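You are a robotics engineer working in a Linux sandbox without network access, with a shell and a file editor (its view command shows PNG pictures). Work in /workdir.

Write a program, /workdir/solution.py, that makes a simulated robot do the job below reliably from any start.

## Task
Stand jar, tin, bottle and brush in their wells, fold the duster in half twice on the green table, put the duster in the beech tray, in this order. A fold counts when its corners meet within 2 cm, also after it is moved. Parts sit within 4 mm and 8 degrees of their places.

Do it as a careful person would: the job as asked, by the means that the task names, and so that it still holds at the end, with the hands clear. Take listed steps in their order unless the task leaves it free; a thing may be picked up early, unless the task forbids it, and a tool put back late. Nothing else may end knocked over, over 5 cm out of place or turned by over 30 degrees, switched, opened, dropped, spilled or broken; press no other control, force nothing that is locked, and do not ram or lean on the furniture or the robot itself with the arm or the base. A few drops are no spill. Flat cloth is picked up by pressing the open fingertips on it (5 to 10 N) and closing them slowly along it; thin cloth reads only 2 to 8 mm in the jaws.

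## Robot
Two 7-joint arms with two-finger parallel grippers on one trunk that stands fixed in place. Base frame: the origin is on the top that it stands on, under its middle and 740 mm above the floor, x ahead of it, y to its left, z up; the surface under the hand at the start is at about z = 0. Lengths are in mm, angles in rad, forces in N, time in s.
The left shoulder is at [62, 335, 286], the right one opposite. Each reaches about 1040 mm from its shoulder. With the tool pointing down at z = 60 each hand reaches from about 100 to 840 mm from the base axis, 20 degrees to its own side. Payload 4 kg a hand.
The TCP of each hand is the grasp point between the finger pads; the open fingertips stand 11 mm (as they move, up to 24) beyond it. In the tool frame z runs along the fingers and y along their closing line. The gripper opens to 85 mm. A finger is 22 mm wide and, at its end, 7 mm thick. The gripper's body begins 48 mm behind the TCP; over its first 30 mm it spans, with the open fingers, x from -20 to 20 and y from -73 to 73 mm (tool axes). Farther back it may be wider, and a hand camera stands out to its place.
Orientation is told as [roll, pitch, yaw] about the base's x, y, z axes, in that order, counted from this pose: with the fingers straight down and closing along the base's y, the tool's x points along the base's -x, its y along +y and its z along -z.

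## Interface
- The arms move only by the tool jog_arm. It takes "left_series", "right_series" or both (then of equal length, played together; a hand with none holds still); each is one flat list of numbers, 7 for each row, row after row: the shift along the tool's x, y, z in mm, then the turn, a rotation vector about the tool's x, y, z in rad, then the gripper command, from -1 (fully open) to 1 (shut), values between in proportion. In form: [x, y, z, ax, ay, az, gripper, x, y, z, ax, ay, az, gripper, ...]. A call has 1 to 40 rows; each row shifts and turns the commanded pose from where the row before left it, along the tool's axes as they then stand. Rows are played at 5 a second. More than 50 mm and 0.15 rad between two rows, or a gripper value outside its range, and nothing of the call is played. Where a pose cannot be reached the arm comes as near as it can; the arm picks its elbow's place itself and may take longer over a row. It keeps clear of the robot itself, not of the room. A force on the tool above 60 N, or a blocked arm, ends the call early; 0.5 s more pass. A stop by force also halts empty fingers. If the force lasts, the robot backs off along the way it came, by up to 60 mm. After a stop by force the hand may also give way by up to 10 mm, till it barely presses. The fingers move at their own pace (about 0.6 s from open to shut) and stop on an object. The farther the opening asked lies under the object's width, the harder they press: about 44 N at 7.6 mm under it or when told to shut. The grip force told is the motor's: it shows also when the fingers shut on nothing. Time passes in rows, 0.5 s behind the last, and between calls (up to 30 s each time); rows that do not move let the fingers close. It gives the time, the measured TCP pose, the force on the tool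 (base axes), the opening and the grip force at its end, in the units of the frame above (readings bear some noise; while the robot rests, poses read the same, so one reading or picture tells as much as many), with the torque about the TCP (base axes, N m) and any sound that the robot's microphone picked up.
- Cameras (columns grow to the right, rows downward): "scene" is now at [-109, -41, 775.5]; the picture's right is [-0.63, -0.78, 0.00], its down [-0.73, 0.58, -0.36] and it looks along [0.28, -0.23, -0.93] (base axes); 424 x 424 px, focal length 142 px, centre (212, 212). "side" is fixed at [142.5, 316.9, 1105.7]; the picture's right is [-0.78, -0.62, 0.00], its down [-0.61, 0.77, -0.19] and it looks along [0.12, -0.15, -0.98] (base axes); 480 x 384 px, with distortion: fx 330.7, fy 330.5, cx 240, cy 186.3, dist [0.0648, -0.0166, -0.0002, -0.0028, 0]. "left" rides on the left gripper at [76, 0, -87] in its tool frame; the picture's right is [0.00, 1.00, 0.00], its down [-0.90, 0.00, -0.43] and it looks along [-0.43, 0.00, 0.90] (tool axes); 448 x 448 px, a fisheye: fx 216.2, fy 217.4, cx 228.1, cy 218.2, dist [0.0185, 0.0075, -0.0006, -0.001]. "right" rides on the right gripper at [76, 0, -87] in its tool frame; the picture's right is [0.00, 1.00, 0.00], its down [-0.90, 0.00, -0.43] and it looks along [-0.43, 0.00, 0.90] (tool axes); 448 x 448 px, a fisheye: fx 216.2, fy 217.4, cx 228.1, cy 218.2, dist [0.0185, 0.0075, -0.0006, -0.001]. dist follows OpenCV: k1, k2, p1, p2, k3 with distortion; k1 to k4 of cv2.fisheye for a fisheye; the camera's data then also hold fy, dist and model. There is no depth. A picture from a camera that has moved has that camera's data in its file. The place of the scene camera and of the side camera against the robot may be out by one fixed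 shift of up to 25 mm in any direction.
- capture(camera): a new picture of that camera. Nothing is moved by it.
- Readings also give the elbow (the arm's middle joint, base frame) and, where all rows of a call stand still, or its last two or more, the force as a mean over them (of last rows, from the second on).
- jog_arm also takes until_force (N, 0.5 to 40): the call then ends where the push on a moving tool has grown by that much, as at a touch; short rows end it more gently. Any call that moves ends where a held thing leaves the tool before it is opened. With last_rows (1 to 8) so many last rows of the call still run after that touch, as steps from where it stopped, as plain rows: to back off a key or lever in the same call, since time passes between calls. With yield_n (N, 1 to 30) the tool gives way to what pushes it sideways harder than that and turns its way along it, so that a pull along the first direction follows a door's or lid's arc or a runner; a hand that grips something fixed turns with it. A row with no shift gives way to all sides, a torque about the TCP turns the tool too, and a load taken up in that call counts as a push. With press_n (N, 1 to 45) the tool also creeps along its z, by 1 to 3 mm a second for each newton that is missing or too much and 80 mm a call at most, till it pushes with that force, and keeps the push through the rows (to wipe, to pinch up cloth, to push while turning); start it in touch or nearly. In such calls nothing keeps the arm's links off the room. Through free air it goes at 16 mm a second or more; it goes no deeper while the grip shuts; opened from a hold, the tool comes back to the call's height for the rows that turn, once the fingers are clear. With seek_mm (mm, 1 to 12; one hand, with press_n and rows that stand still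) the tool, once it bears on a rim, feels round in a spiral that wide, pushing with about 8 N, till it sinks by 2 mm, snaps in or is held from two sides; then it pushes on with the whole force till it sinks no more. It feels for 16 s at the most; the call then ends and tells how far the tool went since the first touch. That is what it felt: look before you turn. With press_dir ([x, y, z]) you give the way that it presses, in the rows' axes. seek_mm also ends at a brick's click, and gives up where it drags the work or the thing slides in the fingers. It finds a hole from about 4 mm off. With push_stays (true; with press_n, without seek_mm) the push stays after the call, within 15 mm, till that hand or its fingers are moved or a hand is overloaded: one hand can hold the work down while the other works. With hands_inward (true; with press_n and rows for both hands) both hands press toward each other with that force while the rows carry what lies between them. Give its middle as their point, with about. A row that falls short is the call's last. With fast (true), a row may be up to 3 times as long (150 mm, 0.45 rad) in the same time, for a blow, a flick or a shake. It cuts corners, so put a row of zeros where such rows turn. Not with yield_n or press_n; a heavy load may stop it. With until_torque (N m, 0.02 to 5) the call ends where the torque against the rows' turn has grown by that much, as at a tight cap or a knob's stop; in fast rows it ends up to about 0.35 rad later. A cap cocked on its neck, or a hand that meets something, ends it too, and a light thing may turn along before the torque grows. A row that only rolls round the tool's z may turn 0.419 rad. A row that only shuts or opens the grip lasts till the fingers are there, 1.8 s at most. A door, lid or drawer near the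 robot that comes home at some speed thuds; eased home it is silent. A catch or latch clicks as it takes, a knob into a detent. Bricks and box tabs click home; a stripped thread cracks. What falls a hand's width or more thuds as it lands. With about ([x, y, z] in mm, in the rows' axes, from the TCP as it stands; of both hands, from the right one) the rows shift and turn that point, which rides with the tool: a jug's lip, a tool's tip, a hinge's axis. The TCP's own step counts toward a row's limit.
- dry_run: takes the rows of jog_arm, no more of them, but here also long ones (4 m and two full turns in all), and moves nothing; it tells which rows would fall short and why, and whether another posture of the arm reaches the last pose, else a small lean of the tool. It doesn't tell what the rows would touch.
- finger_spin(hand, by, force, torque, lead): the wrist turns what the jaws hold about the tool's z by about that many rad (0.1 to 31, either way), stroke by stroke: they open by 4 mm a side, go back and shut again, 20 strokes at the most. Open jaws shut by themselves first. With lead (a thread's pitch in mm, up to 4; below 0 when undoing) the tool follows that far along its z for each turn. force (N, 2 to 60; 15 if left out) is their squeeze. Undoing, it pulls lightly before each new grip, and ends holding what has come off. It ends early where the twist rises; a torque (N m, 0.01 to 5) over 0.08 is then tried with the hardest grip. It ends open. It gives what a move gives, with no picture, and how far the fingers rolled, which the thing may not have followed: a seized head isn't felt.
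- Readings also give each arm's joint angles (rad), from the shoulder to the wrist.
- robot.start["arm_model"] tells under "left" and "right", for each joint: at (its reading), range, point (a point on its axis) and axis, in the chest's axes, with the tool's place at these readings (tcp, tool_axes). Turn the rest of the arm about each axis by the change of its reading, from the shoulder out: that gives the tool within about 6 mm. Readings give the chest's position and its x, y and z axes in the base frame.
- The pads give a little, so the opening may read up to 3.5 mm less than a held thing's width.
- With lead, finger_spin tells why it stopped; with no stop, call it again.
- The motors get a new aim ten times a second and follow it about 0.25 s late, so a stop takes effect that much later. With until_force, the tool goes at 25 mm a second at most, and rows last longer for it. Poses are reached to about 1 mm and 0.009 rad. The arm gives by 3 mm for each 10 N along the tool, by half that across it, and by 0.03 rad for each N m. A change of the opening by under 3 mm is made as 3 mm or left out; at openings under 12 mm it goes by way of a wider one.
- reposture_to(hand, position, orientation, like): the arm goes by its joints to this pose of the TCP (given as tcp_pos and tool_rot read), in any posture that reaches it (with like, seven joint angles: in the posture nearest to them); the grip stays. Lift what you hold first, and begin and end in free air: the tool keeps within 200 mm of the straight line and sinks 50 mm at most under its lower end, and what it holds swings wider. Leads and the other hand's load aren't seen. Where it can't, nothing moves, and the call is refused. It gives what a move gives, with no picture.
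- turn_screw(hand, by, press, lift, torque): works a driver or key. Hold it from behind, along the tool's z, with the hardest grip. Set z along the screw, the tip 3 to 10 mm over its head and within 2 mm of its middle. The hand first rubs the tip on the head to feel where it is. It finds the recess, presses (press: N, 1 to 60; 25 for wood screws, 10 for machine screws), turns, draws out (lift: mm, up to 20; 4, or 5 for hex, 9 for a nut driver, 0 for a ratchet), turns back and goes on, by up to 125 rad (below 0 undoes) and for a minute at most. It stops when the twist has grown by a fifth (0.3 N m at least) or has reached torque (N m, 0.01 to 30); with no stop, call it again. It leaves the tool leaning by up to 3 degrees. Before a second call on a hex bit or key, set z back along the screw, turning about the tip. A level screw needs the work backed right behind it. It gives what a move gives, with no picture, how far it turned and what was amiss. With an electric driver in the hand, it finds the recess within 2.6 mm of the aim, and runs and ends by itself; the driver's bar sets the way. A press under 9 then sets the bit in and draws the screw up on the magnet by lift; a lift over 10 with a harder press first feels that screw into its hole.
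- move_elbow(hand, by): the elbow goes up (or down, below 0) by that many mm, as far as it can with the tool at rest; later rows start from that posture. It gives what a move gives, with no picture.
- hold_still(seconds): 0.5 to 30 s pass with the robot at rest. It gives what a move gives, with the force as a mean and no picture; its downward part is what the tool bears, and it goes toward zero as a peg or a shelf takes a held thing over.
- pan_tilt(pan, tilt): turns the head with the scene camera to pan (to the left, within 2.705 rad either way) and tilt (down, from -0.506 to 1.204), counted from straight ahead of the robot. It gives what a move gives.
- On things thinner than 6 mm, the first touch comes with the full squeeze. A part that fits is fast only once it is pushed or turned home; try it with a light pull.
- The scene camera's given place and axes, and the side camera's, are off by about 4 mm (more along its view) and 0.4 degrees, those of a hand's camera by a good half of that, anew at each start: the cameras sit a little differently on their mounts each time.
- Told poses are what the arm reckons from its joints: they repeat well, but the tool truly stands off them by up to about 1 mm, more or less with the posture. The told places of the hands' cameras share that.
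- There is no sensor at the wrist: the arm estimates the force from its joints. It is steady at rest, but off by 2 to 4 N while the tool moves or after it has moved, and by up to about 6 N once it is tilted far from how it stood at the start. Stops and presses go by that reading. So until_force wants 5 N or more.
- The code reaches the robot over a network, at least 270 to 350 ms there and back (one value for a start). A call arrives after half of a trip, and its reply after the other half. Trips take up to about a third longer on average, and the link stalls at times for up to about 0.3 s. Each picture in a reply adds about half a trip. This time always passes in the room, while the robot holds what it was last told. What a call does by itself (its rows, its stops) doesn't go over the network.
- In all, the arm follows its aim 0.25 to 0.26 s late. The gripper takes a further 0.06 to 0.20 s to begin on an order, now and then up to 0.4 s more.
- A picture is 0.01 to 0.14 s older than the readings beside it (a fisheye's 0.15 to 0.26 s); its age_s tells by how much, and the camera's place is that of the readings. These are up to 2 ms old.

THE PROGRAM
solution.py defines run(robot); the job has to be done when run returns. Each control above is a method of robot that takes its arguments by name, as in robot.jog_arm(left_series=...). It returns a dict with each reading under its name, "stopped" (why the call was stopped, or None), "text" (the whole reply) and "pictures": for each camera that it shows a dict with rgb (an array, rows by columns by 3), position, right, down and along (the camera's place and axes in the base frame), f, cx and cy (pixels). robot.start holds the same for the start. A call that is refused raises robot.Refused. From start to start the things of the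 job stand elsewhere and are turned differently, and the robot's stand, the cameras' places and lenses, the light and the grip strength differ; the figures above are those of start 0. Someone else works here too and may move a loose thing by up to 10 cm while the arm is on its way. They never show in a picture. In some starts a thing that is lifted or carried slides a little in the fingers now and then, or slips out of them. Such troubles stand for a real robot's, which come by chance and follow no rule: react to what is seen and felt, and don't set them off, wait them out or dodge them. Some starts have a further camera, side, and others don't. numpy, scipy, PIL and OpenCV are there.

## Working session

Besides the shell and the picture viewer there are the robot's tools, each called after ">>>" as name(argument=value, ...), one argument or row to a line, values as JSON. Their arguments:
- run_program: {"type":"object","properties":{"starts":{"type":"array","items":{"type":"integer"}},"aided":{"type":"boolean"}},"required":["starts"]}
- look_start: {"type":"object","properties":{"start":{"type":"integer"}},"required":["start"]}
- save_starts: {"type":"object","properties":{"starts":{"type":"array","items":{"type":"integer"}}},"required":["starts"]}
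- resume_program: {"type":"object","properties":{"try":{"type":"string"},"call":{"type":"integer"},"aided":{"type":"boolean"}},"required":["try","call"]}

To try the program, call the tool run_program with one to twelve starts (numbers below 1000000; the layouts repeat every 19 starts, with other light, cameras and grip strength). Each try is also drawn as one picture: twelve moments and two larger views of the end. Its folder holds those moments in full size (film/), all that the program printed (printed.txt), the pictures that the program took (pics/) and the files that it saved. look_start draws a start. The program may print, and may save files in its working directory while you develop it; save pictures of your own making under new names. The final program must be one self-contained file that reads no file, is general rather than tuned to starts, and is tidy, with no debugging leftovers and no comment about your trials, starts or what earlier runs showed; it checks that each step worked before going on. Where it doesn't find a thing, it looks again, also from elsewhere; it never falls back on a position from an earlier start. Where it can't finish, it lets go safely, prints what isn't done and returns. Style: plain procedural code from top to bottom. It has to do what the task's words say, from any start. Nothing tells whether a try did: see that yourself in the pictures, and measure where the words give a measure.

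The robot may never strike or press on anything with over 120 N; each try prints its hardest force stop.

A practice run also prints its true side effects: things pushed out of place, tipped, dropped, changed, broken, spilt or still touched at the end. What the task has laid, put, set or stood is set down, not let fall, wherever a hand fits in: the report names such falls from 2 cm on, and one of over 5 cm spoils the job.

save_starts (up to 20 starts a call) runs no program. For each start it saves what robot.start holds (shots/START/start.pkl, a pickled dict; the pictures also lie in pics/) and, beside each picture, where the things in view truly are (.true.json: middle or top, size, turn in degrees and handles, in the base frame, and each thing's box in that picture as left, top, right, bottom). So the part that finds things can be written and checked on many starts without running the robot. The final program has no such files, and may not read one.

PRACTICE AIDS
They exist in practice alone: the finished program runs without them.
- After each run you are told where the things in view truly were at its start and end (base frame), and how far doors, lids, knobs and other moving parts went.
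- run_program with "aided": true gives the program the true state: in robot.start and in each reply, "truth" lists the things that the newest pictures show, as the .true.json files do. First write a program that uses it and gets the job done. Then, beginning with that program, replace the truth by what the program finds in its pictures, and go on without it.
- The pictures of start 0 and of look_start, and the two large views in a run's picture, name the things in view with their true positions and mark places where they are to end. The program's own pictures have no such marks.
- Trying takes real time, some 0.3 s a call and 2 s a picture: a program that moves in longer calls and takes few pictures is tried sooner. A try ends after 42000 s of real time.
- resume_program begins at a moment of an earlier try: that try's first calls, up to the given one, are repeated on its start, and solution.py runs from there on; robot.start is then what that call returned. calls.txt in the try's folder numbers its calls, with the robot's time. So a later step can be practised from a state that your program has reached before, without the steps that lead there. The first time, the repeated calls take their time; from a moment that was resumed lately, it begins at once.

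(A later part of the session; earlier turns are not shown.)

View /workdir/runs/148_start118/film.png

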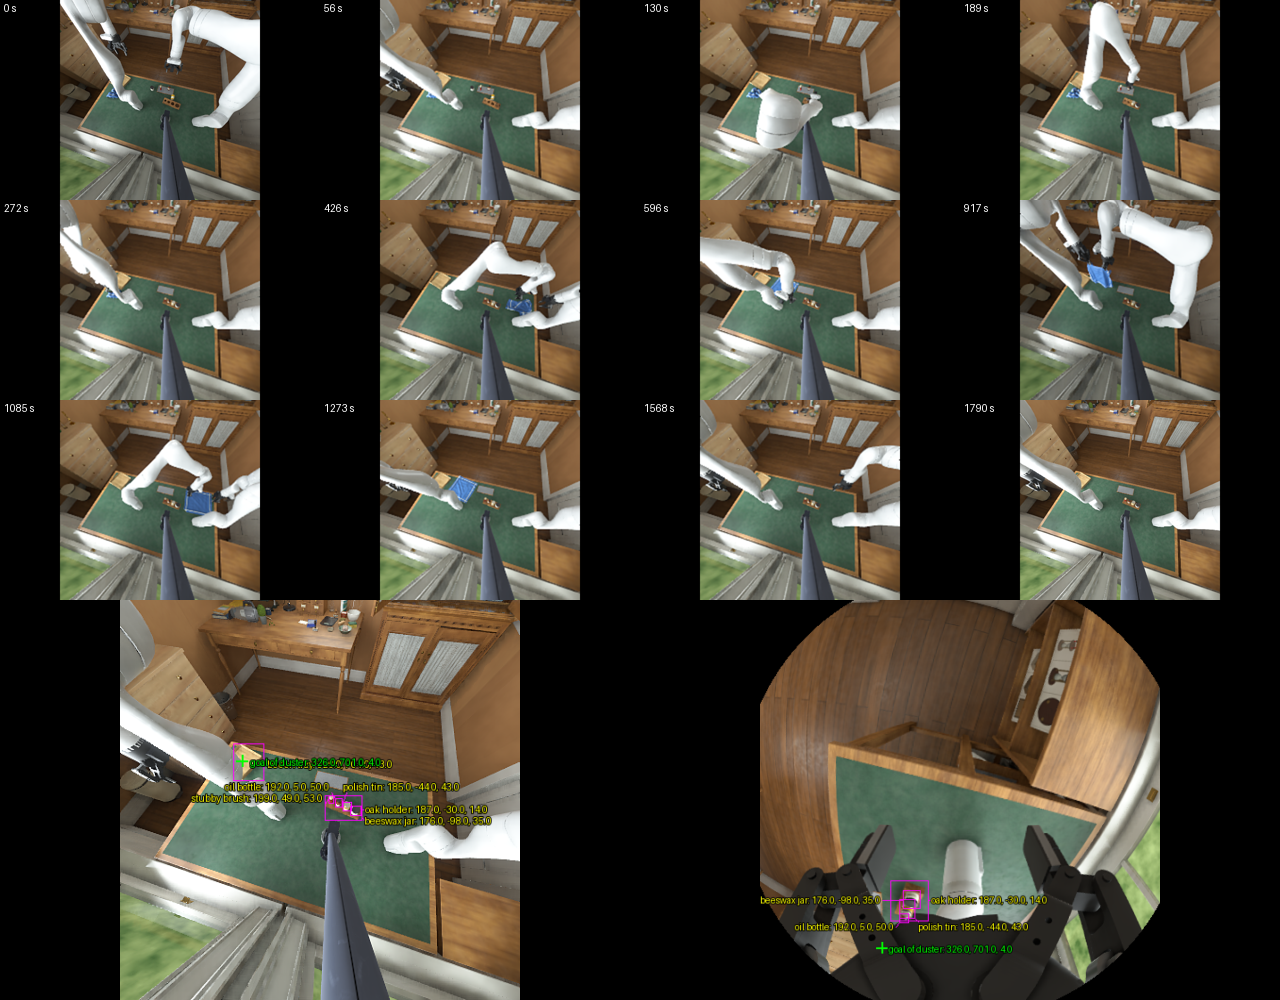

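```bash
cd /workdir; cat src/h_duster_moves.py
```

```text
# ---------------------------------------------------------------- handling the duster

PINCH_OPENING = 38.0
DICE = np.random.default_rng(0)
LEANS = np.arange(-1.2, 1.21, 0.1)
# The stations of the fingertips when hanging cloth is laid down: how far from the end and how high, in hanging lengths.
LAY_CURVE = np.array([(1.03, 1.15), (1.0, 1.01), (0.9, 0.9), (0.79, 0.79), (0.5, 0.5), (0.2, 0.21), (0, 0)])
# The hem is dragged as soon as it touches, which draws its corners out. These are the shares of that drag that are still
# to come at each station, for long cloth and for short.
EARLY_DRAG, EVEN_DRAG = (1.08, 1.0, 0.35, 0.1, 0.03, 0, 0), (1.15, 1.0, 0.78, 0.3, 0.07, 0, 0)
# The stations of the shut fingertips when they stroke out a curled tip: how far inside the tip's place, in lengths of the curl
# and in mm, and how high. They rise once they have met the tip, so that they lift it over and do not push the cloth along.
STROKE = np.array([(2.0, 22, 70), (2.0, 22, 5), (1.8, 8, 5), (0.9, 8, 9), (0.3, 5, 8), (0.0, 7, -1.5)])
# A limp corner creases this far inside its tip. The stations of the fingertips that hold such a tip and bend it back:
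# how far inside the crease, and how much higher than where they took it.
CREASE = 17.0
BEND_BACK = np.array([(8.0, 18), (25, 36), (55, 40), (80, 24), (110, 12), (55, 44), (22, 34)])


def reaching(hand, tips, facing, lean, way):
    """The poses with shut fingertips at `tips` that lean by `lean`, and along `way` as far as reach demands."""
    leans = lean[..., None, :] + way[..., None, :] * LEANS[:, None]
    costs = (strain(hand, tip_pose(tips[..., None, :], tool_axes(facing[..., None], leans))) + 0.4 * LEANS ** 2
             + 9 * (norm(leans) > 0.72 + tips[..., 2:] / 600))
    return tip_pose(tips, tool_axes(facing, lean + way * LEANS[np.argmin(costs, -1)][..., None]))


def holding(hand, tips, facing, lean=np.zeros(3)):
    """The poses that hold cloth at `tips`."""
    return reaching(hand, tips, facing + 0 * tips[..., 0], lean, unit(at_height(tips - SHOULDER[hand])))


def pinching(hand, tips, facing, lean=np.zeros(3)):
    """The poses that pinch cloth under `tips`: they lean only so that both fingertips stay level."""
    return reaching(hand, at_height(tips, ground(tips)), facing, lean, heading(facing))


def tips_of(pose):
    return pose[0] + pose[1][..., 2] * tip_length(0.0)


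def over(pose, height, opening):
    """A pinching pose with the fingers this far open and their lowest edges this much higher."""
    return tip_pose(tips_of(pose) + UP * (height + 11 * abs(pose[1][2, 0])), pose[1], opening)


def hand_cost(hand, poses, opening=PINCH_OPENING):
    """How hard these poses are for one arm near the cloth; from 1 on they should not be tried."""
    points = in_base(poses, hand_hull(opening)[::3])
    return (strain(hand, poses) + tight(room_gap(hand, poses), 10, 50) + 0.3 * norm(lean_of(poses[1])) ** 2
            + 0.02 * wrap(facing_of(poses[1]) - angle_of(poses[0] - SHOULDER[hand])) ** 2 + missed_cost(hand, poses)
            + tight(things_gap(points, ("duster", "board")), 8, 30)
            + tight(things_gap(points, set(scene["solids"]) - {"board"}), -1, 2))


def solo_cost(hand, poses, opening=PINCH_OPENING):
    """The same while the other arm is parked."""
    return hand_cost(hand, poses, opening) + tight(arm_gap(hand, poses, scene["park"][OTHER[hand]]), 25, 80)


def pair_cost(poses):
    """The same for both arms together. The hands may come closer to each other than the links, whose places are less sure."""
    gaps = ball_gaps("left", poses["left"], poses["right"])
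    links = np.minimum(gaps[..., :11, :].min((-1, -2)), gaps[..., :11].min((-1, -2)))
    return np.maximum(*(hand_cost(hand, poses[hand]) for hand in HANDS)) + tight(gaps.min((-1, -2)), -2, 25) + tight(links, 20, 90)


def footing_cost(poses, opening=PINCH_OPENING):
    """How badly the open fingertips stand at these poses: both should be on the table, at one height and not astride the tray's rim."""
    tips = tips_of(poses)[..., None, :] + poses[1][..., None, :, 1] * np.linspace(-1, 1, 5)[:, None] * (opening / 2 + 7)
    heights = np.array([ground(tips, margin) for margin in (-10, 10)])
    from_tray = box_distance(tips, scene["solids"]["tray"][0])
    return (np.ptp(heights, axis=(0, -1)) / 6 + tight(-box_distance(tips, scene["table"]).max(-1), 0, 10)
            + 12 * ((from_tray.min(-1) < 1) & (from_tray.max(-1) > -6)))


def reach_cost(hand, points):
    """A rough and quick measure of how hard it is for a hand to work at these points."""
    offset = at_height(points - SHOULDER[hand])
    return tight(norm(offset), 170, 330) + tight(-norm(offset), -860, -620) + tight(SIDE[hand] * angle_of(offset), -1.55, -1.2)


def lying_cost(points, stays=True):
    """How bad it is for cloth to lie at these points or, where it does not stay, to be dragged over them."""
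    tall = np.min([box_distance(points, scene["solids"][name][0]) for name in ("holder", "tray")], 0)
    uneven = (0.5 * tight(-box_distance(points, scene["table"]), -15, 35)
              + 0.6 * np.minimum(tight(box_distance(points, scene["solids"]["board"][0]), -10, 20), 1.5))
    costs = tight(tall, 0, 35) + tight(feet_gap(points), -5, 30) + np.where(stays, uneven, np.minimum(uneven / 3, 0.4))
    return costs.max(-1) + costs.mean(-1)


def lanes(hang, drag, width, hands):
    """Free lanes in reach of the hands: the middles of their front ends, their directions and their costs."""
    ends = grid(scene["table"][0], 750, 20).reshape(-1, 3)
    ends = ends[(ends[:, 0] > 0) & (lying_cost(ends[:, None]) < 2.5) & (np.max([reach_cost(hand, ends) for hand in hands], 0) < 1.5)]
    backs = np.r_[np.linspace(-HEM, hang + 10, 7), hang + drag * np.array([0.4, 0.7, 1.0])]
    back, aside = (a.ravel()[:, None] for a in np.meshgrid(backs, np.linspace(-width / 2, width / 2, 7)))
    ways = heading(scene["table"][1] + np.arange(36) * np.pi / 18)
    costs = np.array([lying_cost(ends[:, None] - way * back + across(way) * aside, back[:, 0] < hang + 11) for way in ways])
    return np.broadcast_to(ends, costs.shape + (3,)), np.broadcast_to(ways[:, None], costs.shape + (3,)), costs


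def best_lanes(ends, ways, costs, each=5):
    """Keep a few cheap lanes of each direction that lie apart from each other."""
    rows, costs, kept = np.arange(len(costs)), costs.copy(), []
    for _ in range(each):
        columns = np.argmin(costs, 1)
        kept.append((ends[rows, columns], ways[rows, columns], costs[rows, columns]))
        costs[norm(ends - ends[rows, columns, None]) < 35] = np.inf
    ends, ways, costs = (np.concatenate(part) for part in zip(*kept))
    good = costs < costs.min() + 3
    return ends[good], ways[good], costs[good]


def laying_tips(ends, ways, hang, drag, shares):
    """The stations of the fingertips on the lanes."""
    back = hang * LAY_CURVE[:, 0] + drag * np.array(shares)
    return at_height(ends[..., None, :] - ways[..., None, :] * back[:, None], np.maximum(hang * LAY_CURVE[:, 1], 11.0))


def holds(hand):
    return arm[hand, "opening"] < 1 and opening_of(hand) > 0.5


def step_aside(poses):
    """One hand is to wait aside while the other swings between its pose and its park. Gives that hand and where it waits."""
    ring = heading(np.arange(12) * np.pi / 6)
    shifts = np.concatenate([np.zeros((1, 3))] + [ring * far + UP * rise for far in (50, 100, 160) for rise in (0, 120)])
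    options = []
    for hand in HANDS:
        other = OTHER[hand]
        sweep = from_polar(other, np.linspace(to_polar(other, poses[other]), to_polar(other, scene["park"][other]), 12))
        steps = shifted(poses[hand], shifts[:, None] * np.array([0.25, 0.6, 1.0])[:, None])
        steps = steps[0], np.broadcast_to(steps[1], steps[0].shape + (3,))
        costs = (pair_cost({hand: steps, other: poses[other]}).max(-1) + norm(shifts) / 400
                 + tight(arm_gap(hand, (steps[0][:, -1:], steps[1][:, -1:]), sweep).min(-1), 20, 110))
        options.append((costs.min(), hand, shifted(poses[hand], shifts[np.argmin(costs)])))
    return min(options, key=lambda option: option[0])[1:]


def approach(poses, opening):
    """Bring one hand, or both, to these poses over the cloth."""
    if len(poses) == 1:
        (hand, pose), = poses.items()
        go(hand, pose, opening=opening)
        return
    hand, wait = step_aside(poses)
    for each, pose in ((hand, wait), (OTHER[hand], poses[OTHER[hand]])):
        (go if each == hand else travel)(each, pose, opening=opening)
        raise_elbow(each, 40)
    if not move(hand, poses[hand]):
        arm[hand, "missed"] += [poses[hand], shifted(poses[hand], -UP * 90)]
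        raise Trouble("the hands cannot come so close to each other")


def part_hands():
    """Take two hands that have worked together out of each other's way."""
    hand, wait = step_aside({hand: pose_of(hand) for hand in HANDS})
    move(hand, wait)
    park(OTHER[hand])


def gather(poses, width, depth):
    """Press the open fingertips on the cloth at these poses, shut them slowly and lift a little."""
    jog({hand: [over(pose, 30, width)] for hand, pose in poses.items()})
    levels = dict.fromkeys(poses, -depth)
    if not jog({hand: [over(pose, -depth, width)] for hand, pose in poses.items()}, pressing=True, until_force=14 + 2 * depth):
        for hand, pose in poses.items():
            if not move(hand, over(pose, -depth, width), until_force=6) and not arm["readings"]["stopped"]:
                arm[hand, "missed"].append(pose)
                raise Trouble(f"the {hand} hand cannot reach the duster there")
            levels[hand] = max(pose_of(hand)[0][2] - over(pose, 0, width)[0][2] - 2, -depth)
    print("pressed", levels, [arm["readings"][hand + "_contact_force"][2] for hand in poses])  # DEBUG
    openings = [*np.arange(width, 0, -7.5), 0.0, 0.0, 0.0]
    jog({hand: [over(pose, levels[hand] + 0.6 * (1 - opening / width), opening) for opening in openings] for hand, pose in poses.items()},
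        dict.fromkeys(poses, openings), pressing=True)
    arm["shut"] = [opening_of(hand) for hand in poses]  # DEBUG
    jog({hand: [over(pose, levels[hand] + height, 0.0) for height in (4, 8, 25)] for hand, pose in poses.items()})
    print("lifted", [opening_of(hand) for hand in poses])  # DEBUG
    arm["lifted"] = [opening_of(hand) for hand in poses]  # DEBUG


def pinch(poses, width=PINCH_OPENING, depth=1.0, tries=3):
    """Bring one hand or both to the cloth and pick it up at these poses. A hand that misses it tries again, farther in."""
    approach({hand: over(pose, 90, width) for hand, pose in poses.items()}, width)
    gather(poses, width, depth)
    for hand, pose in poses.items():
        inward = unit(at_height(scene["solids"]["duster"][0][0] - pose[0]))
        for more in range(1, tries):
            if not holds(hand):
                print("again", hand, more)  # DEBUG
                arm[hand, "opening"] = width + 12
                gather({hand: shifted(pose, inward * 7 * more)}, width + 12, depth + more)
        if not holds(hand):
            raise Trouble(f"the {hand} hand has not caught the duster")


def check_layers(hand, least, most):
    """The hand's opening tells whether it holds the layers that it should."""
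    if not least < opening_of(hand) < most:
        raise Trouble("the layers of the duster do not come up alike")


def carry(paths, step):
    """Take the cloth through the hands' poses. If one of two hands loses it, the other goes on."""
    for _ in range(3):
        jog({hand: list(zip(*path)) for hand, path in paths.items()}, step=step)
        if not any(holds(hand) for hand in paths):
            raise Trouble("the duster has slipped out of the fingers")
        misses = np.max([norm(path[0] - pose_of(hand)[0]) for hand, path in paths.items()], 0)
        if misses[-1] < 12:
            return
        print("carry", arm["readings"]["stopped"], misses.round())  # DEBUG
        ahead = min(np.argmin(misses) + 1, len(misses) - 1)
        if not arm["readings"]["stopped"]:
            for hand, path in paths.items():
                arm[hand, "missed"] += [(path[0][ahead], path[1][ahead])] * (f"{hand} hand out of reach" in arm["readings"]["text"])
        paths = {hand: (path[0][ahead:], path[1][ahead:]) for hand, path in paths.items()}


def let_go(hands, opening=30.0, ahead=np.zeros(3)):
    """Set the cloth down, open the fingers and draw them out of it, upward and a little ahead."""
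    for _ in hands:
        heights = {hand: tips_of(pose_of(hand))[2] - ground(tips_of(pose_of(hand))) for hand in hands}
        if max(heights.values()) > 20:
            jog({hand: [shifted(pose_of(hand), UP * min(14 - heights[hand], 0))] for hand in hands}, until_force=8)
    for hand in hands:
        arm[hand, "opening"] = opening
    jog({hand: [shifted(pose_of(hand), UP * rise + ahead * min(rise, 40)) for rise in (0, 0, 0, 8, 28, 60, 110)] for hand in hands})
    if len(hands) == 2:
        part_hands()


def expect_duster(middle):
    scene["solids"]["duster"] = (at_height(middle), 0.0, 250.0, 250.0), 60.0


def carry_alone(hand, body, path, height, step):
    """Peel the pinched cloth off the table toward its body, swing it over to a lane and lay it along the path."""
    shares = np.array([0.0, 0.2, 0.5, 0.8, 1.0])
    start = tips_of(pose_of(hand))
    carry({hand: holding(hand, at_height(start + (body - start) * shares[:, None], np.linspace(start[2], height, 5)),
                         facing_of(pose_of(hand)[1]))}, step)
    above_lane = holding(hand, at_height(tips_of(path)[0], height), facing_of(path[1][0]))
    travel(hand, above_lane, lowest=min(above_lane[0][2], pose_of(hand)[0][2]), step=step + 10)
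    carry({hand: path}, step)


def stroke(tips):
    """Take a hand's shut fingertips through these stations, if one can get there. They feel their way to the last one."""
    options = []
    for hand, spin in itertools.product(HANDS, np.arange(4) * np.pi / 2):
        axes = holding(hand, tips[-1], angle_of(tips[-1] - tips[0]) + spin)[1]
        path = tip_pose(tips + UP * (np.abs(axes[2, :2]) @ (11, 7)), np.broadcast_to(axes, (len(tips), 3, 3)))
        options.append((solo_cost(hand, path, 0.0).max() + norm(lean_of(axes)) ** 2 + 0.05 * math.cos(spin) ** 2, hand, list(zip(*path))))
    cost, hand, path = min(options, key=lambda option: option[0])
    print("stroke", hand, round(cost, 2), tips[-1].round(), lean_of(path[0][1]).round(2))  # DEBUG
    if cost > 2.5:
        return
    go(hand, path[0], opening=0.0)
    if move(hand, *path[1:-1], step=10.0):
        move(hand, path[-1], until_force=8)
    move(hand, shifted(pose_of(hand), UP * 30))
    move(hand, shifted(pose_of(hand), UP * 70), opening=30.0)


def stroke_out(corner):
    """Stroke outward over a curled corner, and press its tip down."""
    tips = corner["tip"] - corner["outward"] * (STROKE[:, :1] * np.clip(corner["short"], CREASE, 2 * CREASE) + STROKE[:, 1:2])
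    stroke(at_height(tips, ground(tips, 15.0) + STROKE[:, 2]))


def bend_back(corner, height):
    """Shut the fingers at this height over a corner. If its tip stands up they take it, and bend its crease the other way.

    Tells whether they did.
    """
    outward, options = corner["outward"], []
    for hand, spin in itertools.product(HANDS, (-np.pi / 2, np.pi / 2)):
        take = pinching(hand, corner["tip"] - outward * CREASE, angle_of(outward) + spin)
        far = shifted(take, UP * BEND_BACK[:, 1].max() - outward * BEND_BACK[:, 0].max())
        options.append((max(solo_cost(hand, take), solo_cost(hand, far)) + footing_cost(take) + norm(lean_of(take[1])) ** 2, hand, take))
    cost, hand, take = min(options, key=lambda option: option[0])
    print("bend", hand, round(cost, 2), corner["tip"].round(), lean_of(take[1]).round(2))  # DEBUG
    arm["bent"] = None  # DEBUG
    if cost > 2.5:
        return False
    height += ground(tips_of(take), 30.0) - ground(tips_of(take))
    go(hand, over(take, 70, PINCH_OPENING), opening=PINCH_OPENING)
    if move(hand, over(take, 30, PINCH_OPENING)) and move(hand, over(take, height, PINCH_OPENING), until_force=8):
        openings = [*np.arange(PINCH_OPENING, 0, -7.5), 0.0, 0.0, 0.0]
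        jog({hand: [over(take, height, opening) for opening in openings]}, {hand: openings})
    arm["bent"] = opening_of(hand)  # DEBUG
    caught = holds(hand)
    if caught:
        move(hand, *(shifted(over(take, height + rise, 0.0), -outward * inset) for inset, rise in BEND_BACK), step=15.0)
    move(hand, *(shifted(pose_of(hand), UP * rise) for rise in (0, 0, 0, 15, 90)), opening=PINCH_OPENING)
    return caught


def pair_takes(points, inwards, style):
    """The ways to pinch at two points, from which the directions `inwards` lead toward each other.

    Each is: its cost, the index of the left hand's point, the hands' spins against those directions,
    how far the wrists lean apart, and the poses.
    """
    takes = []
    close = norm(points[0] - points[1]).min() < 230
    for first, apart in itertools.product((0, 1), (0.0, 0.2) if close else (0.0,)):
        leans = -max(apart, style["tilt"]) * inwards[0], -apart * inwards[1]
        choices = [[(spin, pinching(hand, points[index], angle_of(inwards[index]) + spin, leans[index])) for spin in (0, np.pi)]
                   for hand, index in zip(HANDS, (first, 1 - first))]
        for left, right in itertools.product(*choices):
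            poses = {"left": left[1], "right": right[1]}
            tilt = -np.sum(lean_of(poses[HANDS[first]][1]) * inwards[0], -1)
            cost = (pair_cost(poses) + sum(footing_cost(pose, style["opening"]) for pose in poses.values()) + apart
                    + 50 * style["tilt"] * np.maximum(style["tilt"] - 0.1 - tilt, 0) ** 2)
            takes.append((cost, first, (left[0], right[0]), max(apart, 0.4 * style["tilt"]), poses))
    return takes


def line_cost(middles, ways, style):
    """How hard it is to pinch in this style at both ends of these lines."""
    points = middles - ways * style["span"] / 2, middles + ways * style["span"] / 2
    return np.min([take[0] for take in pair_takes(points, (ways, -ways), style)], 0)


def pair_lanes(style):
    """Good lanes for both hands to lay the cloth on in this style."""
    ends, ways, costs = lanes(style["hang"], style["drag"], style["width"], HANDS)
    for back in (0, style["hang"] + style["drag"]):
        sides = [ends - ways * back + across(ways) * sign * style["span"] / 2 for sign in (1, -1)]
        costs = costs + np.minimum(*(reach_cost("left", a) + reach_cost("right", b) for a, b in (sides, sides[::-1]))) / 2
    return best_lanes(ends, ways, costs + norm(ends - scene["solids"]["duster"][0][0]) / 3000)


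def plan_pair(points, inwards, body, style, ends, ways, costs):
    """Plan to lift the cloth at two points, stretch it and lay it on one of the lanes.

    The cloth on the side `body` of the points is to trail behind them.
    """
    span, hang = style["span"], style["hang"]
    best = {"cost": np.inf}
    lay = laying_tips(ends, ways, hang, style["drag"], style["shares"])
    shares = np.linspace(0, 1, 6)[:-1, None]
    lead = ways[:, None] * np.r_[style["leads"][0] * shares, np.linspace(*style["leads"], len(LAY_CURVE))[:, None]]
    top = at_height(np.mean(points, 0) + unit(body) * style["draw"], lay[0, 0, 2])
    arch = UP * 90 * (norm(lay[:, :1] - top) > 200)[..., None] * (shares > 0)
    middles = np.concatenate([top + (lay[:, :1] - top) * shares + arch, lay], 1)
    for take_cost, first, spins, apart, poses in sorted(pair_takes(points, inwards, style), key=lambda take: take[0])[:4]:
        if take_cost > 4 or take_cost + costs.min() > best["cost"]:
            break
        line = unit(points[first] - points[1 - first])
        swings = wrap(angle_of(across(ways) * np.sign(across(line) @ body)) - angle_of(line))
        lines = heading(angle_of(line) + swings[:, None] * np.r_[shares[:, 0], np.ones(len(LAY_CURVE))])
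        paths = {hand: holding(hand, middles + lines * SIDE[hand] * span / 2, angle_of(-lines * SIDE[hand]) + spin,
                               lines * SIDE[hand] * (apart + 0.1 * (span < 170)) + lead) for hand, spin in zip(HANDS, spins)}
        hem = (middles - UP * hang)[:, :5, None] + lines[:, :5, None] * np.linspace(-0.5, 0.5, 7)[:, None] * style["width"]
        total = (take_cost + costs + 1.5 * pair_cost(paths).max(-1) + 0.1 * np.abs(swings)
                 + sum(np.sum((lean_of(path[1][:, -1]) - lead[:, -1]) * ways, -1) ** 2 for path in paths.values())
                 + np.max(tight(things_gap(hem, ("duster", "board", "tray")), 0, 25) + tight(feet_gap(hem).min(-1), -10, 30), -1))
        index = np.argmin(total)
        if total[index] < best["cost"]:
            best = dict(style, cost=total[index], take=poses, first=HANDS[first], middle=ends[index] - ways[index] * hang / 2, way=ways[index],
                        lines=lines[index], paths={hand: (path[0][index], path[1][index]) for hand, path in paths.items()})
    return best


def span_of(poses):
    return norm(tips_of(poses["left"]) - tips_of(poses["right"]))


def lift_and_lay(plan):
    """Pinch with both hands, lift the cloth until it hangs, stretch it until it is taut, and lay it on its lane."""
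    def stations(first, last, span):
        slack = plan["lines"][first:last] * (plan["span"] - span) / 2
        return {hand: (path[0][first:last] - SIDE[hand] * slack, path[1][first:last]) for hand, path in plan["paths"].items()}

    print("pair", round(plan["cost"], 2), round(plan["span"]), [tips_of(plan["take"][hand]).round().tolist() for hand in HANDS], "->",  # DEBUG
          [tips_of(plan["paths"][hand])[-1].round().tolist() for hand in HANDS], plan["way"].round(2))  # DEBUG
    arm["plan"] = plan  # DEBUG
    pinch(plan["take"], plan["opening"], plan["depth"], plan["tries"])
    check_layers(plan["first"], *plan["thickness"])
    span = min(span_of(plan["take"]), plan["span"])
    carry(stations(0, 1, span), plan["step"])
    if span < plan["span"] - 5:
        jog({hand: list(zip(*path)) for hand, path in stations(0, 1, plan["span"]).items()}, until_force=5)
        span = span_of({hand: pose_of(hand) for hand in HANDS}) - 6 * bool(arm["readings"]["stopped"])
        print("taut", round(span), arm["readings"]["stopped"], [(arm["readings"][hand + "_contact_force"], opening_of(hand)) for hand in HANDS])  # DEBUG
    carry(stations(1, 6, span), plan["step"])
    carry(stations(6, None, span), 22)
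    expect_duster(plan["middle"])
    let_go(HANDS, plan["release"], plan["way"] * max(plan["leads"][1], 0))
```

```bash
cd /workdir; cat src/j_duster.py src/z_run.py
```

```text
# ---------------------------------------------------------------- spreading, folding and putting away

# How two hands lift and lay the cloth: the distance between them, the cloth's width and hanging length, its drag and how that
# is shared out, how far they draw back as they lift, how far the first wrist leans outward at the pinch, how far both lean ahead
# as the laying begins and ends (which keeps the lower layers from ending short), how deep they press, how often they may try,
# the least and the most that the first should hold, their openings before and after, and their pace.
SPREAD = dict(span=200.0, width=DUSTER, hang=DUSTER - 38, drag=130.0, shares=EARLY_DRAG, draw=90.0, tilt=0.0, leads=(0.0, -0.35),
              depth=1.0, tries=3, thickness=(0.0, 85.0), opening=PINCH_OPENING, release=30.0, step=30.0)
STRETCH = dict(SPREAD, span=330.0, width=380.0, hang=250.0, drag=40.0, shares=EVEN_DRAG, draw=0.0, leads=(0.0, 0.0))
FIRST_FOLD = dict(STRETCH, span=278.0, width=DUSTER + 24, hang=150.0, drag=150.0, tries=1, release=26.0, step=25.0)
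TURN_OVER = dict(FIRST_FOLD, hang=206.0, drag=110.0, shares=EARLY_DRAG, tries=2)
SECOND_FOLD = dict(FIRST_FOLD, span=130.0, width=DUSTER / 2 + 30, hang=155.0, tilt=0.4, leads=(0.55, 0.62),
                   depth=2.0, thickness=(3.15, 8.0), opening=48.0, release=20.0, step=15.0)
# How far from its edge the duster is held when it is turned over.
STRIP = 100.0
# The lower half of a fold tends to end short, so the line that it hangs from is moved this far into the upper one.
FOLD_SHIFT = 2.5
# How far inside the hem the corners of the tilted fingertips stand.
HEM_BITE = 6.0
# The drags for a fold, each with its price: the shorter ones are for where there is little room.
FOLD_DRAGS = (150.0, 0.0), (110.0, 0.6), (70.0, 1.6)
# A pinch near a corner would tuck it under, so it keeps this far from the crosses.
CORNER_CLEARANCE = 32.0
# For each number of folds: from how far the duster is looked at, and how thick it lies.
LOOKS = (400.0, 2.0), (320.0, 4.0), (240.0, 6.0)
# The time, in seconds, after which the program gives up: by the robot's clock and by the computer's.
TIME_LIMIT, REAL_TIME_LIMIT = 12000.0, 19000.0


def clear_part(sight, trace):
    """The part of a trace that is not near a corner, nor near an end where a corner may be hidden."""
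    along = 4.0 * np.arange(len(trace))
    from_end = np.minimum(along, along[::-1])
    clear, apart = from_end >= 44, np.ones(len(trace), bool)
    for _, place, _ in sight["crosses"]:
        index = np.argmin(norm(trace - place))
        if norm(trace[index] - place) < 8 and from_end[index] < 40:
            clear |= (from_end >= 16) & (np.abs(along - along[index]) < CROSSES_APART - 2 * CORNER_CLEARANCE)
        apart &= norm(trace - place) > CORNER_CLEARANCE
    usable = np.flatnonzero(clear & apart)
    return trace[usable[0]:usable[-1] + 1] if len(usable) else trace[:0]


def body_side(sight, point, line):
    """The direction across the line in which more of the cloth lies."""
    side = across(unit(line))
    return side * (1 if side @ (at_height(sight["points"][sight["mask"]].mean(0)) - point) > 0 else -1)


def edge_holds(sight, sharp, spreads):
    """Pairs of points on one stripe: (cost, points, their ways to each other, the length of stripe between them).

    The corners of the edge that is held stay as they are, while the other two are drawn out. So sharp ones are best held,
    and the more spreads have been made in a row, the less is to be had from the edge that was held last.
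    """
    pairs = []
    for trace in sight["traces"][:4]:
        part, gain = clear_part(sight, trace), 0.8 * sum(norm(trace - place).min() < 12 for place in sharp)
        if spreads and norm(trace - scene["last held"]).min() < 40:
            gain -= 0.5 * spreads
        count = min(len(part), int(SPREAD["span"] / 4) + 1)
        for length in {count, min(count, 36)}:
            for first in {0, len(part) - length} if length < count else {(len(part) - length) // 2}:
                piece = part[first:first + length]
                if length > 29 and norm(piece[0] - piece[-1]) > 112:
                    span = 4.0 * (length - 1)
                    inwards = unit(piece[8] - piece[0]), unit(piece[-9] - piece[-1])
                    pairs.append(((SPREAD["span"] - span) / 50 - gain + DICE.uniform(0, 0.4), piece[[0, -1]], inwards, span))
    return sorted(pairs, key=lambda pair: pair[0])


def far_holds(sight):
    """Pairs of points far apart that lie near the hem, or at the ends of the heap: (cost, points)."""
    places = [(0.0, point) for trace in sight["traces"] if len(clear_part(sight, trace)) for point in clear_part(sight, trace)[[0, -1]]]
    places += [(1 - score, place + way * CORNER_CLEARANCE) for score, place, ways in sight["crosses"] for way in ways]
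    cloth = at_height(sight["points"][sight["mask"]])
    for way in heading(sight["box"][1] + np.arange(8) * np.pi / 4):
        ring = cloth[np.abs(norm(cloth - cloth[np.argmax(cloth @ way)]) - 66) < 4]
        places.append((0.8, ring.mean(0)))
    inner = ndimage.binary_erosion(sight["mask"], iterations=4).astype(np.float32)
    places = [(doubt + DICE.uniform(0, 0.3), point) for doubt, point in places if read_at(sight, inner, point) > 0.5
              and all(norm(point - place) > CORNER_CLEARANCE - 3 for _, place, _ in sight["crosses"])]
    pairs = [(doubt_a + doubt_b + max(STRETCH["span"] - norm(b - a), 0) / 80, np.array([a, b]))
             for (doubt_a, a), (doubt_b, b) in itertools.combinations(places, 2) if 130 < norm(b - a) < STRETCH["span"] + 20]
    return sorted(pairs, key=lambda pair: pair[0])


def plan_spread(sight, pairs, inset):
    """The best plan to lift the duster by one edge, pinching this far inside one of these pairs of points, and lay it out flat."""
    best = {"cost": np.inf}
    if not pairs:
        return best
    ends, ways, costs = pair_lanes(SPREAD)
    middles = ends - ways * CROSSES_APART / 2
    costs = costs + np.minimum(line_cost(middles, across(ways), FIRST_FOLD), 0.5 + line_cost(middles, ways, FIRST_FOLD))
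    for cost, points, inwards, span in pairs:
        if cost + 0.3 < best["cost"]:
            body = body_side(sight, np.mean(points, 0), points[1] - points[0])
            plan = plan_pair(points + body * inset, inwards, body, dict(SPREAD, span=span), ends, ways, costs - costs.min())
            print("edge", round(span), round(cost, 2), round(plan["cost"], 2))  # DEBUG
            best = min(best, dict(plan, cost=plan["cost"] + cost), key=lambda option: option["cost"])
    return best


def plan_stretch(sight):
    """The best plan to lift the duster by two points far apart: pulled taut, it falls into one plain fold and shows an edge."""
    best, (ends, ways, costs) = {"cost": np.inf}, pair_lanes(STRETCH)
    costs = costs + np.minimum(*(line_cost(ends - ways * 100 + across(ways) * sign * 80, unit(ways + across(ways) * sign), SPREAD)
                                 for sign in (1, -1)))
    for (cost, points), sign in itertools.product(far_holds(sight)[:10], (1, -1)):
        if cost + 0.3 < best["cost"]:
            line = unit(points[1] - points[0])
            plan = plan_pair(points, (line, -line), across(line) * sign, STRETCH, ends, ways, costs - costs.min())
            best = min(best, dict(plan, cost=plan["cost"] + cost), key=lambda option: option["cost"])
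    return best


def single_holds(sight):
    """Points to lift the duster by with one hand: (cost, point, the direction to the hem). Best is an end of a long stripe."""
    holds_found = []
    for trace in sight["traces"]:
        part = clear_part(sight, trace)
        for point in part[[0, len(part) // 2, -1]] if len(part) else []:
            index = np.argmin(norm(trace - point))
            hem = -body_side(sight, point, trace[index + 4] - trace[index - 4])
            holds_found.append((-max(index, len(trace) - index) / 50 - len(trace) / 100, point, hem))
    for score, place, ways in sight["crosses"]:
        holds_found += [(-score / 2, place + way * CORNER_CLEARANCE, -other) for way, other in (ways, ways[::-1])]
    inner = at_height(sight["points"][ndimage.binary_erosion(sight["mask"], iterations=12)])
    for point in DICE.permutation(inner)[:20]:
        if all(norm(point - place) > 2 * CORNER_CLEARANCE for _, place, _ in sight["crosses"]):
            holds_found.append((1 - norm(point - sight["box"][0]) / 200, point, unit(point - sight["box"][0])))
    if not holds_found:
        raise Trouble("the duster shows no place to take it by")
    return holds_found


def hang_and_lay(sight):
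    """Lift the duster with one hand until it hangs, and draw it out, edges upward, where both hands reach it."""
    hang = 1.25 * DUSTER
    hold_costs, points, hems = (np.repeat(part, 12, 0) for part in zip(*single_holds(sight)))
    turns = np.tile(np.arange(12) * np.pi / 6, len(points) // 12)
    hold_costs = hold_costs + 0.5 * np.cos(turns) ** 2 + DICE.uniform(0, 0.3, len(turns))
    options = []
    for hand in HANDS:
        takes = pinching(hand, points, angle_of(hems) + turns)
        take_costs = solo_cost(hand, takes) + footing_cost(takes)
        if take_costs.min() > 4:
            continue
        ends, ways, costs = lanes(hang, 30.0, 190.0, [hand])
        waists = [ends - ways * back for back in (0, 0.7 * hang)]
        costs = costs + sum(reach_cost(each, waist) for each in HANDS for waist in waists) / 2 + reach_cost(hand, ends - ways * hang)
        ends, ways, costs = best_lanes(ends, ways, costs)
        costs = costs + line_cost(ends - ways * 150, ways, dict(STRETCH, span=300.0)) + DICE.uniform(0, 0.2, len(costs))
        tips = laying_tips(ends, ways, hang, 30.0, EVEN_DRAG)
        facings = angle_of(-ways)[:, None] + turns[:12, None, None]
        paths = holding(hand, tips + 0 * facings[..., None], facings)
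        lay_costs = costs + solo_cost(hand, paths).max(-1)
        twists = 0.5 * (1 - np.cos(turns[:, None] - turns[:12]))
        total = (hold_costs + take_costs)[:, None] + twists + lay_costs.min(1)
        take, spin = np.unravel_index(np.argmin(total), total.shape)
        lane = np.argmin(lay_costs[spin])
        options.append((total.min(), hand, (takes[0][take], takes[1][take]), (paths[0][spin, lane], paths[1][spin, lane]),
                        ends[lane] - ways[lane] * hang / 2))
    if not options:
        raise Trouble("no hand can get at the duster")
    cost, hand, take, path, middle = min(options, key=lambda option: option[0])
    print("hang", hand, round(cost, 2), tips_of(take).round(), "->", tips_of(path)[[0, -1]].round().tolist())  # DEBUG
    pinch({hand: take})
    carry_alone(hand, sight["box"][0], path, hang + 130, 30.0)
    expect_duster(middle)
    let_go([hand])


def plan_turn_over(sight, corner):
    """The cloth is to hang from a line near an edge that is far from this corner, and be laid with the corner's underside up."""
    best, (middle, angle), (ends, ways, costs) = {"cost": np.inf}, sight["box"][:2], pair_lanes(TURN_OVER)
    costs = costs + line_cost(ends - ways * (TURN_OVER["hang"] - HEM), across(ways), SPREAD)
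    for body in heading(angle + np.arange(4) * np.pi / 2):
        if body @ corner["outward"] < 0:
            base, line = middle + body * (extent(sight, middle, body) - STRIP), across(body)
            points, side = [base + way * (extent(sight, base, way) - 18) for way in (-line, line)], np.sign(line @ corner["outward"])
            tips = ends - ways * TURN_OVER["hang"] - across(ways) * side * DUSTER / 2
            total = costs + lying_cost(tips[:, None]) + np.minimum(*(reach_cost(hand, tips) for hand in HANDS))
            plan = plan_pair(points, (line, -line), body, dict(TURN_OVER, span=norm(points[1] - points[0])), ends, ways, total - costs.min())
            best = min(best, dict(plan, side=side), key=lambda option: option["cost"])
    return best


def untuck(sight, corner):
    """Bring out a tip that is tucked in under the spread duster. Tells whether the hands could get at it.

    A crease stays in this cloth until it is bent back. So the corner is laid with its underside up, its tip is bent back
    from that side, and the duster is spread again with that face up.
    """
    plan = plan_turn_over(sight, corner)
    print("turn plan", round(plan["cost"], 2))  # DEBUG
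    if plan["cost"] > 7:
        return False
    record("curled", sight, corner)  # DEBUG
    lift_and_lay(plan)
    sight, way = look_at_duster(*LOOKS[0]), plan["way"]
    corner = look_at_tip(sight, max(corners_of(sight), key=lambda each: each["outward"] @ (-way - across(way) * plan["side"])))
    record("turned", sight, corner)  # DEBUG
    if CREASE - 4 < corner["short"] < 50:
        stroke_out(corner)
    if corner["short"] < 50:
        bend_back(corner, 5.5)
    rear = [trace for trace in sight["traces"] if np.max(trace @ way) < np.min(sight["outline"] @ way) + 3 * HEM]
    plan = plan_spread(sight, edge_holds(dict(sight, traces=rear), [], 0), 0.0)
    print("back plan", round(plan["cost"], 2))  # DEBUG
    if plan["cost"] < 9:
        lift_and_lay(plan)
    return True


def uncurl(sight, curled, tries):
    """Stroke curled tips out. One that stays is bent back, or untucked if it does not stand up. Tells whether anything could be done."""
    tries["curls"] += 1
    if tries["curls"] == 1:
        for corner in curled:
            stroke_out(corner)
    elif tries["curls"] > 2 or not bend_back(curled[0], 8.0):
        if not untuck(sight, curled[0]):
            return False
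        tries["curls"] = tries["spreads"] = tries["tips"] = 0
    return True


def flatten_limp_tips(sight, corners):
    """Two opposite corners of the cloth are limp, and look a little blunt. Note which, and flatten their tips if they are bent."""
    corners = [look_at_tip(sight, corner) for corner in corners]
    record("rises", sight, dict(short=[c["short"] for c in corners], tips=np.array([c["tip"] for c in corners])))  # DEBUG
    limp = max(corners[::2], corners[1::2], key=lambda pair: sum(min(corner["short"], 2 * BENT) for corner in pair))
    scene["limp diagonal"] = limp[0]["outward"]
    for corner in limp:
        if corner["short"] > BENT:
            bend_back(corner, 6.5)


def plan_first_fold(lines):
    """The cloth is to hang from one of these middle lines, so that its halves fall together, and be laid down like that."""
    best, floor = {"cost": np.inf}, np.inf
    for drag, price in FOLD_DRAGS:
        if price + 0.3 > best["cost"]:
            break
        ends, ways, costs = pair_lanes(dict(FIRST_FOLD, drag=drag))
        costs = costs + price + line_cost(ends - ways * DUSTER / 4, ways, SECOND_FOLD)
        floor = min(floor, costs.min())
        for (doubt, points, inward), sign in itertools.product(lines, (1, -1)):
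            body = inward * sign
            a, b = points + body * FOLD_SHIFT
            line = unit(b - a)
            style = dict(FIRST_FOLD, drag=drag, span=min(norm(b - a), CROSSES_APART) + 12)
            plan = plan_pair((a - 6 * line, b + 6 * line), (line, -line), body, style, ends, ways, costs)
            plan.update(cost=plan["cost"] + doubt / 10 + 0.2 * (sign < 0),
                        limp_side=np.sign(np.prod([body, across(body)] @ scene["limp diagonal"])))
            plan.update(doubt=doubt, sign=sign)  # DEBUG
            best = min(best, plan, key=lambda option: option["cost"])
    return dict(best, floor=floor)


def look_at_hem(half):
    """Look closely at the middle of the half-folded duster's hem, and give the place where it ends."""
    hem, inward, steps = at_height(half["hem"], ground(half["hem"]) + 2), half["inward"], np.arange(-15, 14, 0.5)
    view = look_at(hem, 150)
    points = hem + inward * steps[:, None] + across(inward) * np.linspace(-22, 22, 23)[:, None, None]
    blue = sample(view["blue"], project(view, points)).mean(0)
    return half["hem"] + inward * np.clip(steps[0] + 0.5 * np.sum(1 - blue[steps < 8] / (np.median(blue[steps > 6]) + 0.01)), -5, 5)


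def plan_second_fold(half):
    """The same for the half-folded cloth. A tilted pinch right at the hem gathers both its layers alike.

    The upper layer's limp corner is to end on top, in sight: at the bottom it would be dragged over the table and tucked in.
    """
    limp_end = across(-half["inward"]) * scene["limp side"]
    points = look_at_hem(half) + half["inward"] * (HEM_BITE + 11 * math.cos(SECOND_FOLD["tilt"])), half["fold"] - half["inward"] * 12
    line = unit(points[1] - points[0])
    best = {"cost": np.inf}
    for drag, price in FOLD_DRAGS:
        if price + 0.3 > best["cost"]:
            break
        style = dict(SECOND_FOLD, drag=drag, span=norm(points[1] - points[0]))
        ends, ways, costs = pair_lanes(style)
        costs = costs + price + stowing_costs(ends, ways) / 2
        plans = [plan_pair(points, (line, -line), body, style, ends, ways, costs + 4 * (body @ limp_end < 0))
                 for body in (across(line), -across(line))]
        best = min(best, *plans, key=lambda option: option["cost"])
    return best


def release_duster():
    """After a mishap: set the cloth down and lift the hands clear."""
    shut = [hand for hand in HANDS if arm[hand, "opening"] < 1]
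    if shut:
        expect_duster(np.mean([pose_of(hand)[0] for hand in shut], 0))
    if any(holds(hand) for hand in shut):
        let_go(shut)
    low = [hand for hand in HANDS if pose_of(hand)[0][2] < 130]
    for hand in HANDS:
        arm[hand, "opening"] = max(arm[hand, "opening"], 30.0)
    if low:
        jog({hand: [pose_of(hand), (at_height(pose_of(hand)[0], 140), pose_of(hand)[1])] for hand in low})
    part_hands()


def time_left():
    """How many of the robot's seconds are left, if the two clocks keep their pace."""
    used = arm["readings"]["time_s"]
    return min(TIME_LIMIT, used * REAL_TIME_LIMIT / (time.time() - arm["began"] + 1)) - used


def fold_once(sight, tries):
    """Make the first fold if the duster lies flat with its tips out, and else take it a step nearer to that. Tells whether it was made."""
    corners, hurried = corners_of(sight) if sight["area"] > 0.8 else [], time_left() < 700
    sharp = [corner["cross"] for corner in corners if corner["sharp"] or hurried and corner["cross"] is not None]
    curled = sorted((corner for corner in corners if corner["curled"]), key=lambda corner: -corner["short"])
    lines = [line for line in middle_lines(sight, sharp) if len(sharp) + hurried > 3 and line[0] < min(11 + 2 * tries["flat"], 14)]
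    if lines and not tries["tips"]:
        tries["tips"], tries["curls"] = 1, 0
        flatten_limp_tips(sight, corners)
        return False
    tries["flat"] += len(sharp) == 4
    plan = plan_first_fold(lines) if lines else None
    if plan and plan["cost"] < plan["floor"] + 4 + tries["flat"]:
        record("flat", sight, plan)  # DEBUG
        scene["limp side"], tries["tips"] = plan["limp_side"], 0
        lift_and_lay(plan)
        return True
    # Spreading draws a large curl out, but a small one outlasts it.
    stubborn = curled and is_flat(sight) and (curled[0]["short"] < CREASE + 2 or tries["curls"] or tries["spreads"] > 2)
    if hurried or not (stubborn and uncurl(sight, curled, tries)):
        open_out(sight, sharp, tries)
    return False


def open_out(sight, sharp, tries):
    """Lift the duster by the best hold that it offers, and lay it out."""
    in_vain, spreads = tries["edges"] if sight["area"] < 0.6 else 0, tries["spreads"]
    tries["edges"] = tries["spreads"] = tries["curls"] = tries["tips"] = 0
    if in_vain > 1 or is_quarter(sight) and open_corner(sight) or sight["area"] < 0.34 and over_tray(sight):
        hang_and_lay(sight)
        return
    # Where the cloth lies double, a pinch farther from the hem takes the upper layer alone.
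    edge = plan_spread(sight, edge_holds(sight, sharp, spreads), 16.0 * (in_vain > 0 or 0.42 < sight["area"] < 0.55))
    stretch = plan_stretch(sight) if edge["cost"] > 5 else edge
    plan = stretch if stretch["cost"] < edge["cost"] - 2 - 4 * (sight["area"] > 0.6) else edge
    if plan["cost"] < 7 + 3 * sight["area"] and (plan is edge or tries["stretches"] < 2):
        tries["edges"], tries["spreads"], tries["stretches"] = (in_vain + 1, spreads + 1, 0) if plan is edge else (0, 0, tries["stretches"] + 1)
        scene["last held"] = plan["middle"] + plan["way"] * plan["hang"] / 2
        lift_and_lay(plan)
    else:
        tries["stretches"] = 0
        hang_and_lay(sight)


def fold_again(sight):
    """Make the second fold, if the first one is good. Tells whether it was made."""
    half = half_of(sight)
    record(1, sight, half)  # DEBUG
    if half is None or half["error"] > 24:
        return False
    plan = plan_second_fold(half)
    print("second plan", round(plan["cost"], 2))  # DEBUG
    if plan["cost"] > 12:
        return False
    scene["last fold"] = plan["way"]
    lift_and_lay(plan)
    return True


def allowed_gap():
    """The greatest estimated gap between the corners that is let pass. It leaves a margin as long as there is time to do better."""
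    return np.interp(time_left(), (800, 2000, 4000, 8000), (28.0, 21.0, 17.5, 15.0))


def move_quarter(sight, corner, tries):
    """Take the twice folded duster a step on: flatten its top tip, lay it in the tray or sweep it smooth. Tells whether any was of use."""
    in_tray, mendable = over_tray(sight), "cross" in corner and corner["gap"] < 30
    if mendable and corner["rise"] > 5.5 and not tries["bends", in_tray]:
        tries["bends", in_tray] += 1
        bend_back(corner, 9.5)
    elif not in_tray and corner["gap"] < max(allowed_gap(), UNSURE_GAP - 1) and tries["scoops"] < 3:
        tries["scoops"] += 1
        stow(sight, 6.0 * (tries["scoops"] - 1))
    elif in_tray and mendable and corner["ruck"] > 7 and tries["sweeps"] < 2:
        tries["sweeps"] += 1
        stroke(at_height(corner["cross"] + corner["hem"] * SWEEPING[:, :1], TRAY_FLOOR + SWEEPING[:, 1] - 1.5 * (tries["sweeps"] - 1)))
    else:
        return False
    return True


def fold_and_stow():
    """Spread the duster, fold it twice and lay it in the tray. After each step it is looked at; a bad fold is made anew.

    Gives the estimated gap between its corners in the tray.
    """
    folds, mishaps, tries = 0, 0, collections.Counter()
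    while mishaps < 12 and time_left() > 0:
        try:
            if mishaps:
                release_duster()
            sight = look_at_duster(*LOOKS[folds])
            if folds == 0:
                record(0, sight, None)  # DEBUG
                folds = int(fold_once(sight, tries))
            elif folds == 1:
                # A second fold that goes wrong leaves the first one out of shape too.
                folds, tries = 0, collections.Counter()
                folds = 2 * fold_again(sight)
            else:
                corner = judge_corner(sight)
                record(2, sight, corner)  # DEBUG
                if corner["gap"] < allowed_gap() and inside_tray(sight):
                    return corner["gap"]
                folds = 2 * move_quarter(sight, corner, tries)
            mishaps = 0
        except Trouble as trouble:
            print(f"Looking again: {trouble}.")
            mishaps += 1
    raise Trouble("the duster could not be folded and put away")


# ---------------------------------------------------------------- the job

def get_ready():
    """Before the fine work on the duster: measure both hands' cameras, and the tray's place."""
    try:
        for hand in HANDS:
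            calibrate(hand)
        look_at_tray()
    except Trouble as trouble:
        print(f"Going on with rougher measures: {trouble}.")


def check_wells():
    """Look whether the four things still stand in their wells, and stand them in again if not."""
    hand = min(HANDS, key=lambda each: norm(scene["solids"]["holder"][0][0] - SHOULDER[each]) + 1000 * ((each, "mount") not in scene))
    try:
        for name in BANDS:
            check_well(name, hand)
    except Trouble as trouble:
        print(f"Looking again: {trouble}.")
        scene["surveyed"] = False
        stand_in_wells()


def run(robot):
    to_do = ["standing jar, tin, bottle and brush in their wells", "folding the duster twice and putting it in the tray"]
    try:
        begin(robot)
        stand_in_wells()
        to_do.pop(0)
        get_ready()
        gap = fold_and_stow()
        print(f"The duster lies folded in the tray, its corners about {gap:.0f} mm apart.")
        to_do = ["the last check of the wells"]
        check_wells()
        print("Done." if gap < 20 else "Out of time. Not done: bringing the duster's corners within 2 cm of each other.")
    except Trouble as trouble:
        print(f"Giving up: {trouble}. Not done: {'; '.join(to_do)}.")
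    try:
        if "park" in scene:
            release_duster()
            for hand in HANDS:
                park(hand)
    except Trouble as trouble:
        print(f"The hands are not parked: {trouble}.")
```

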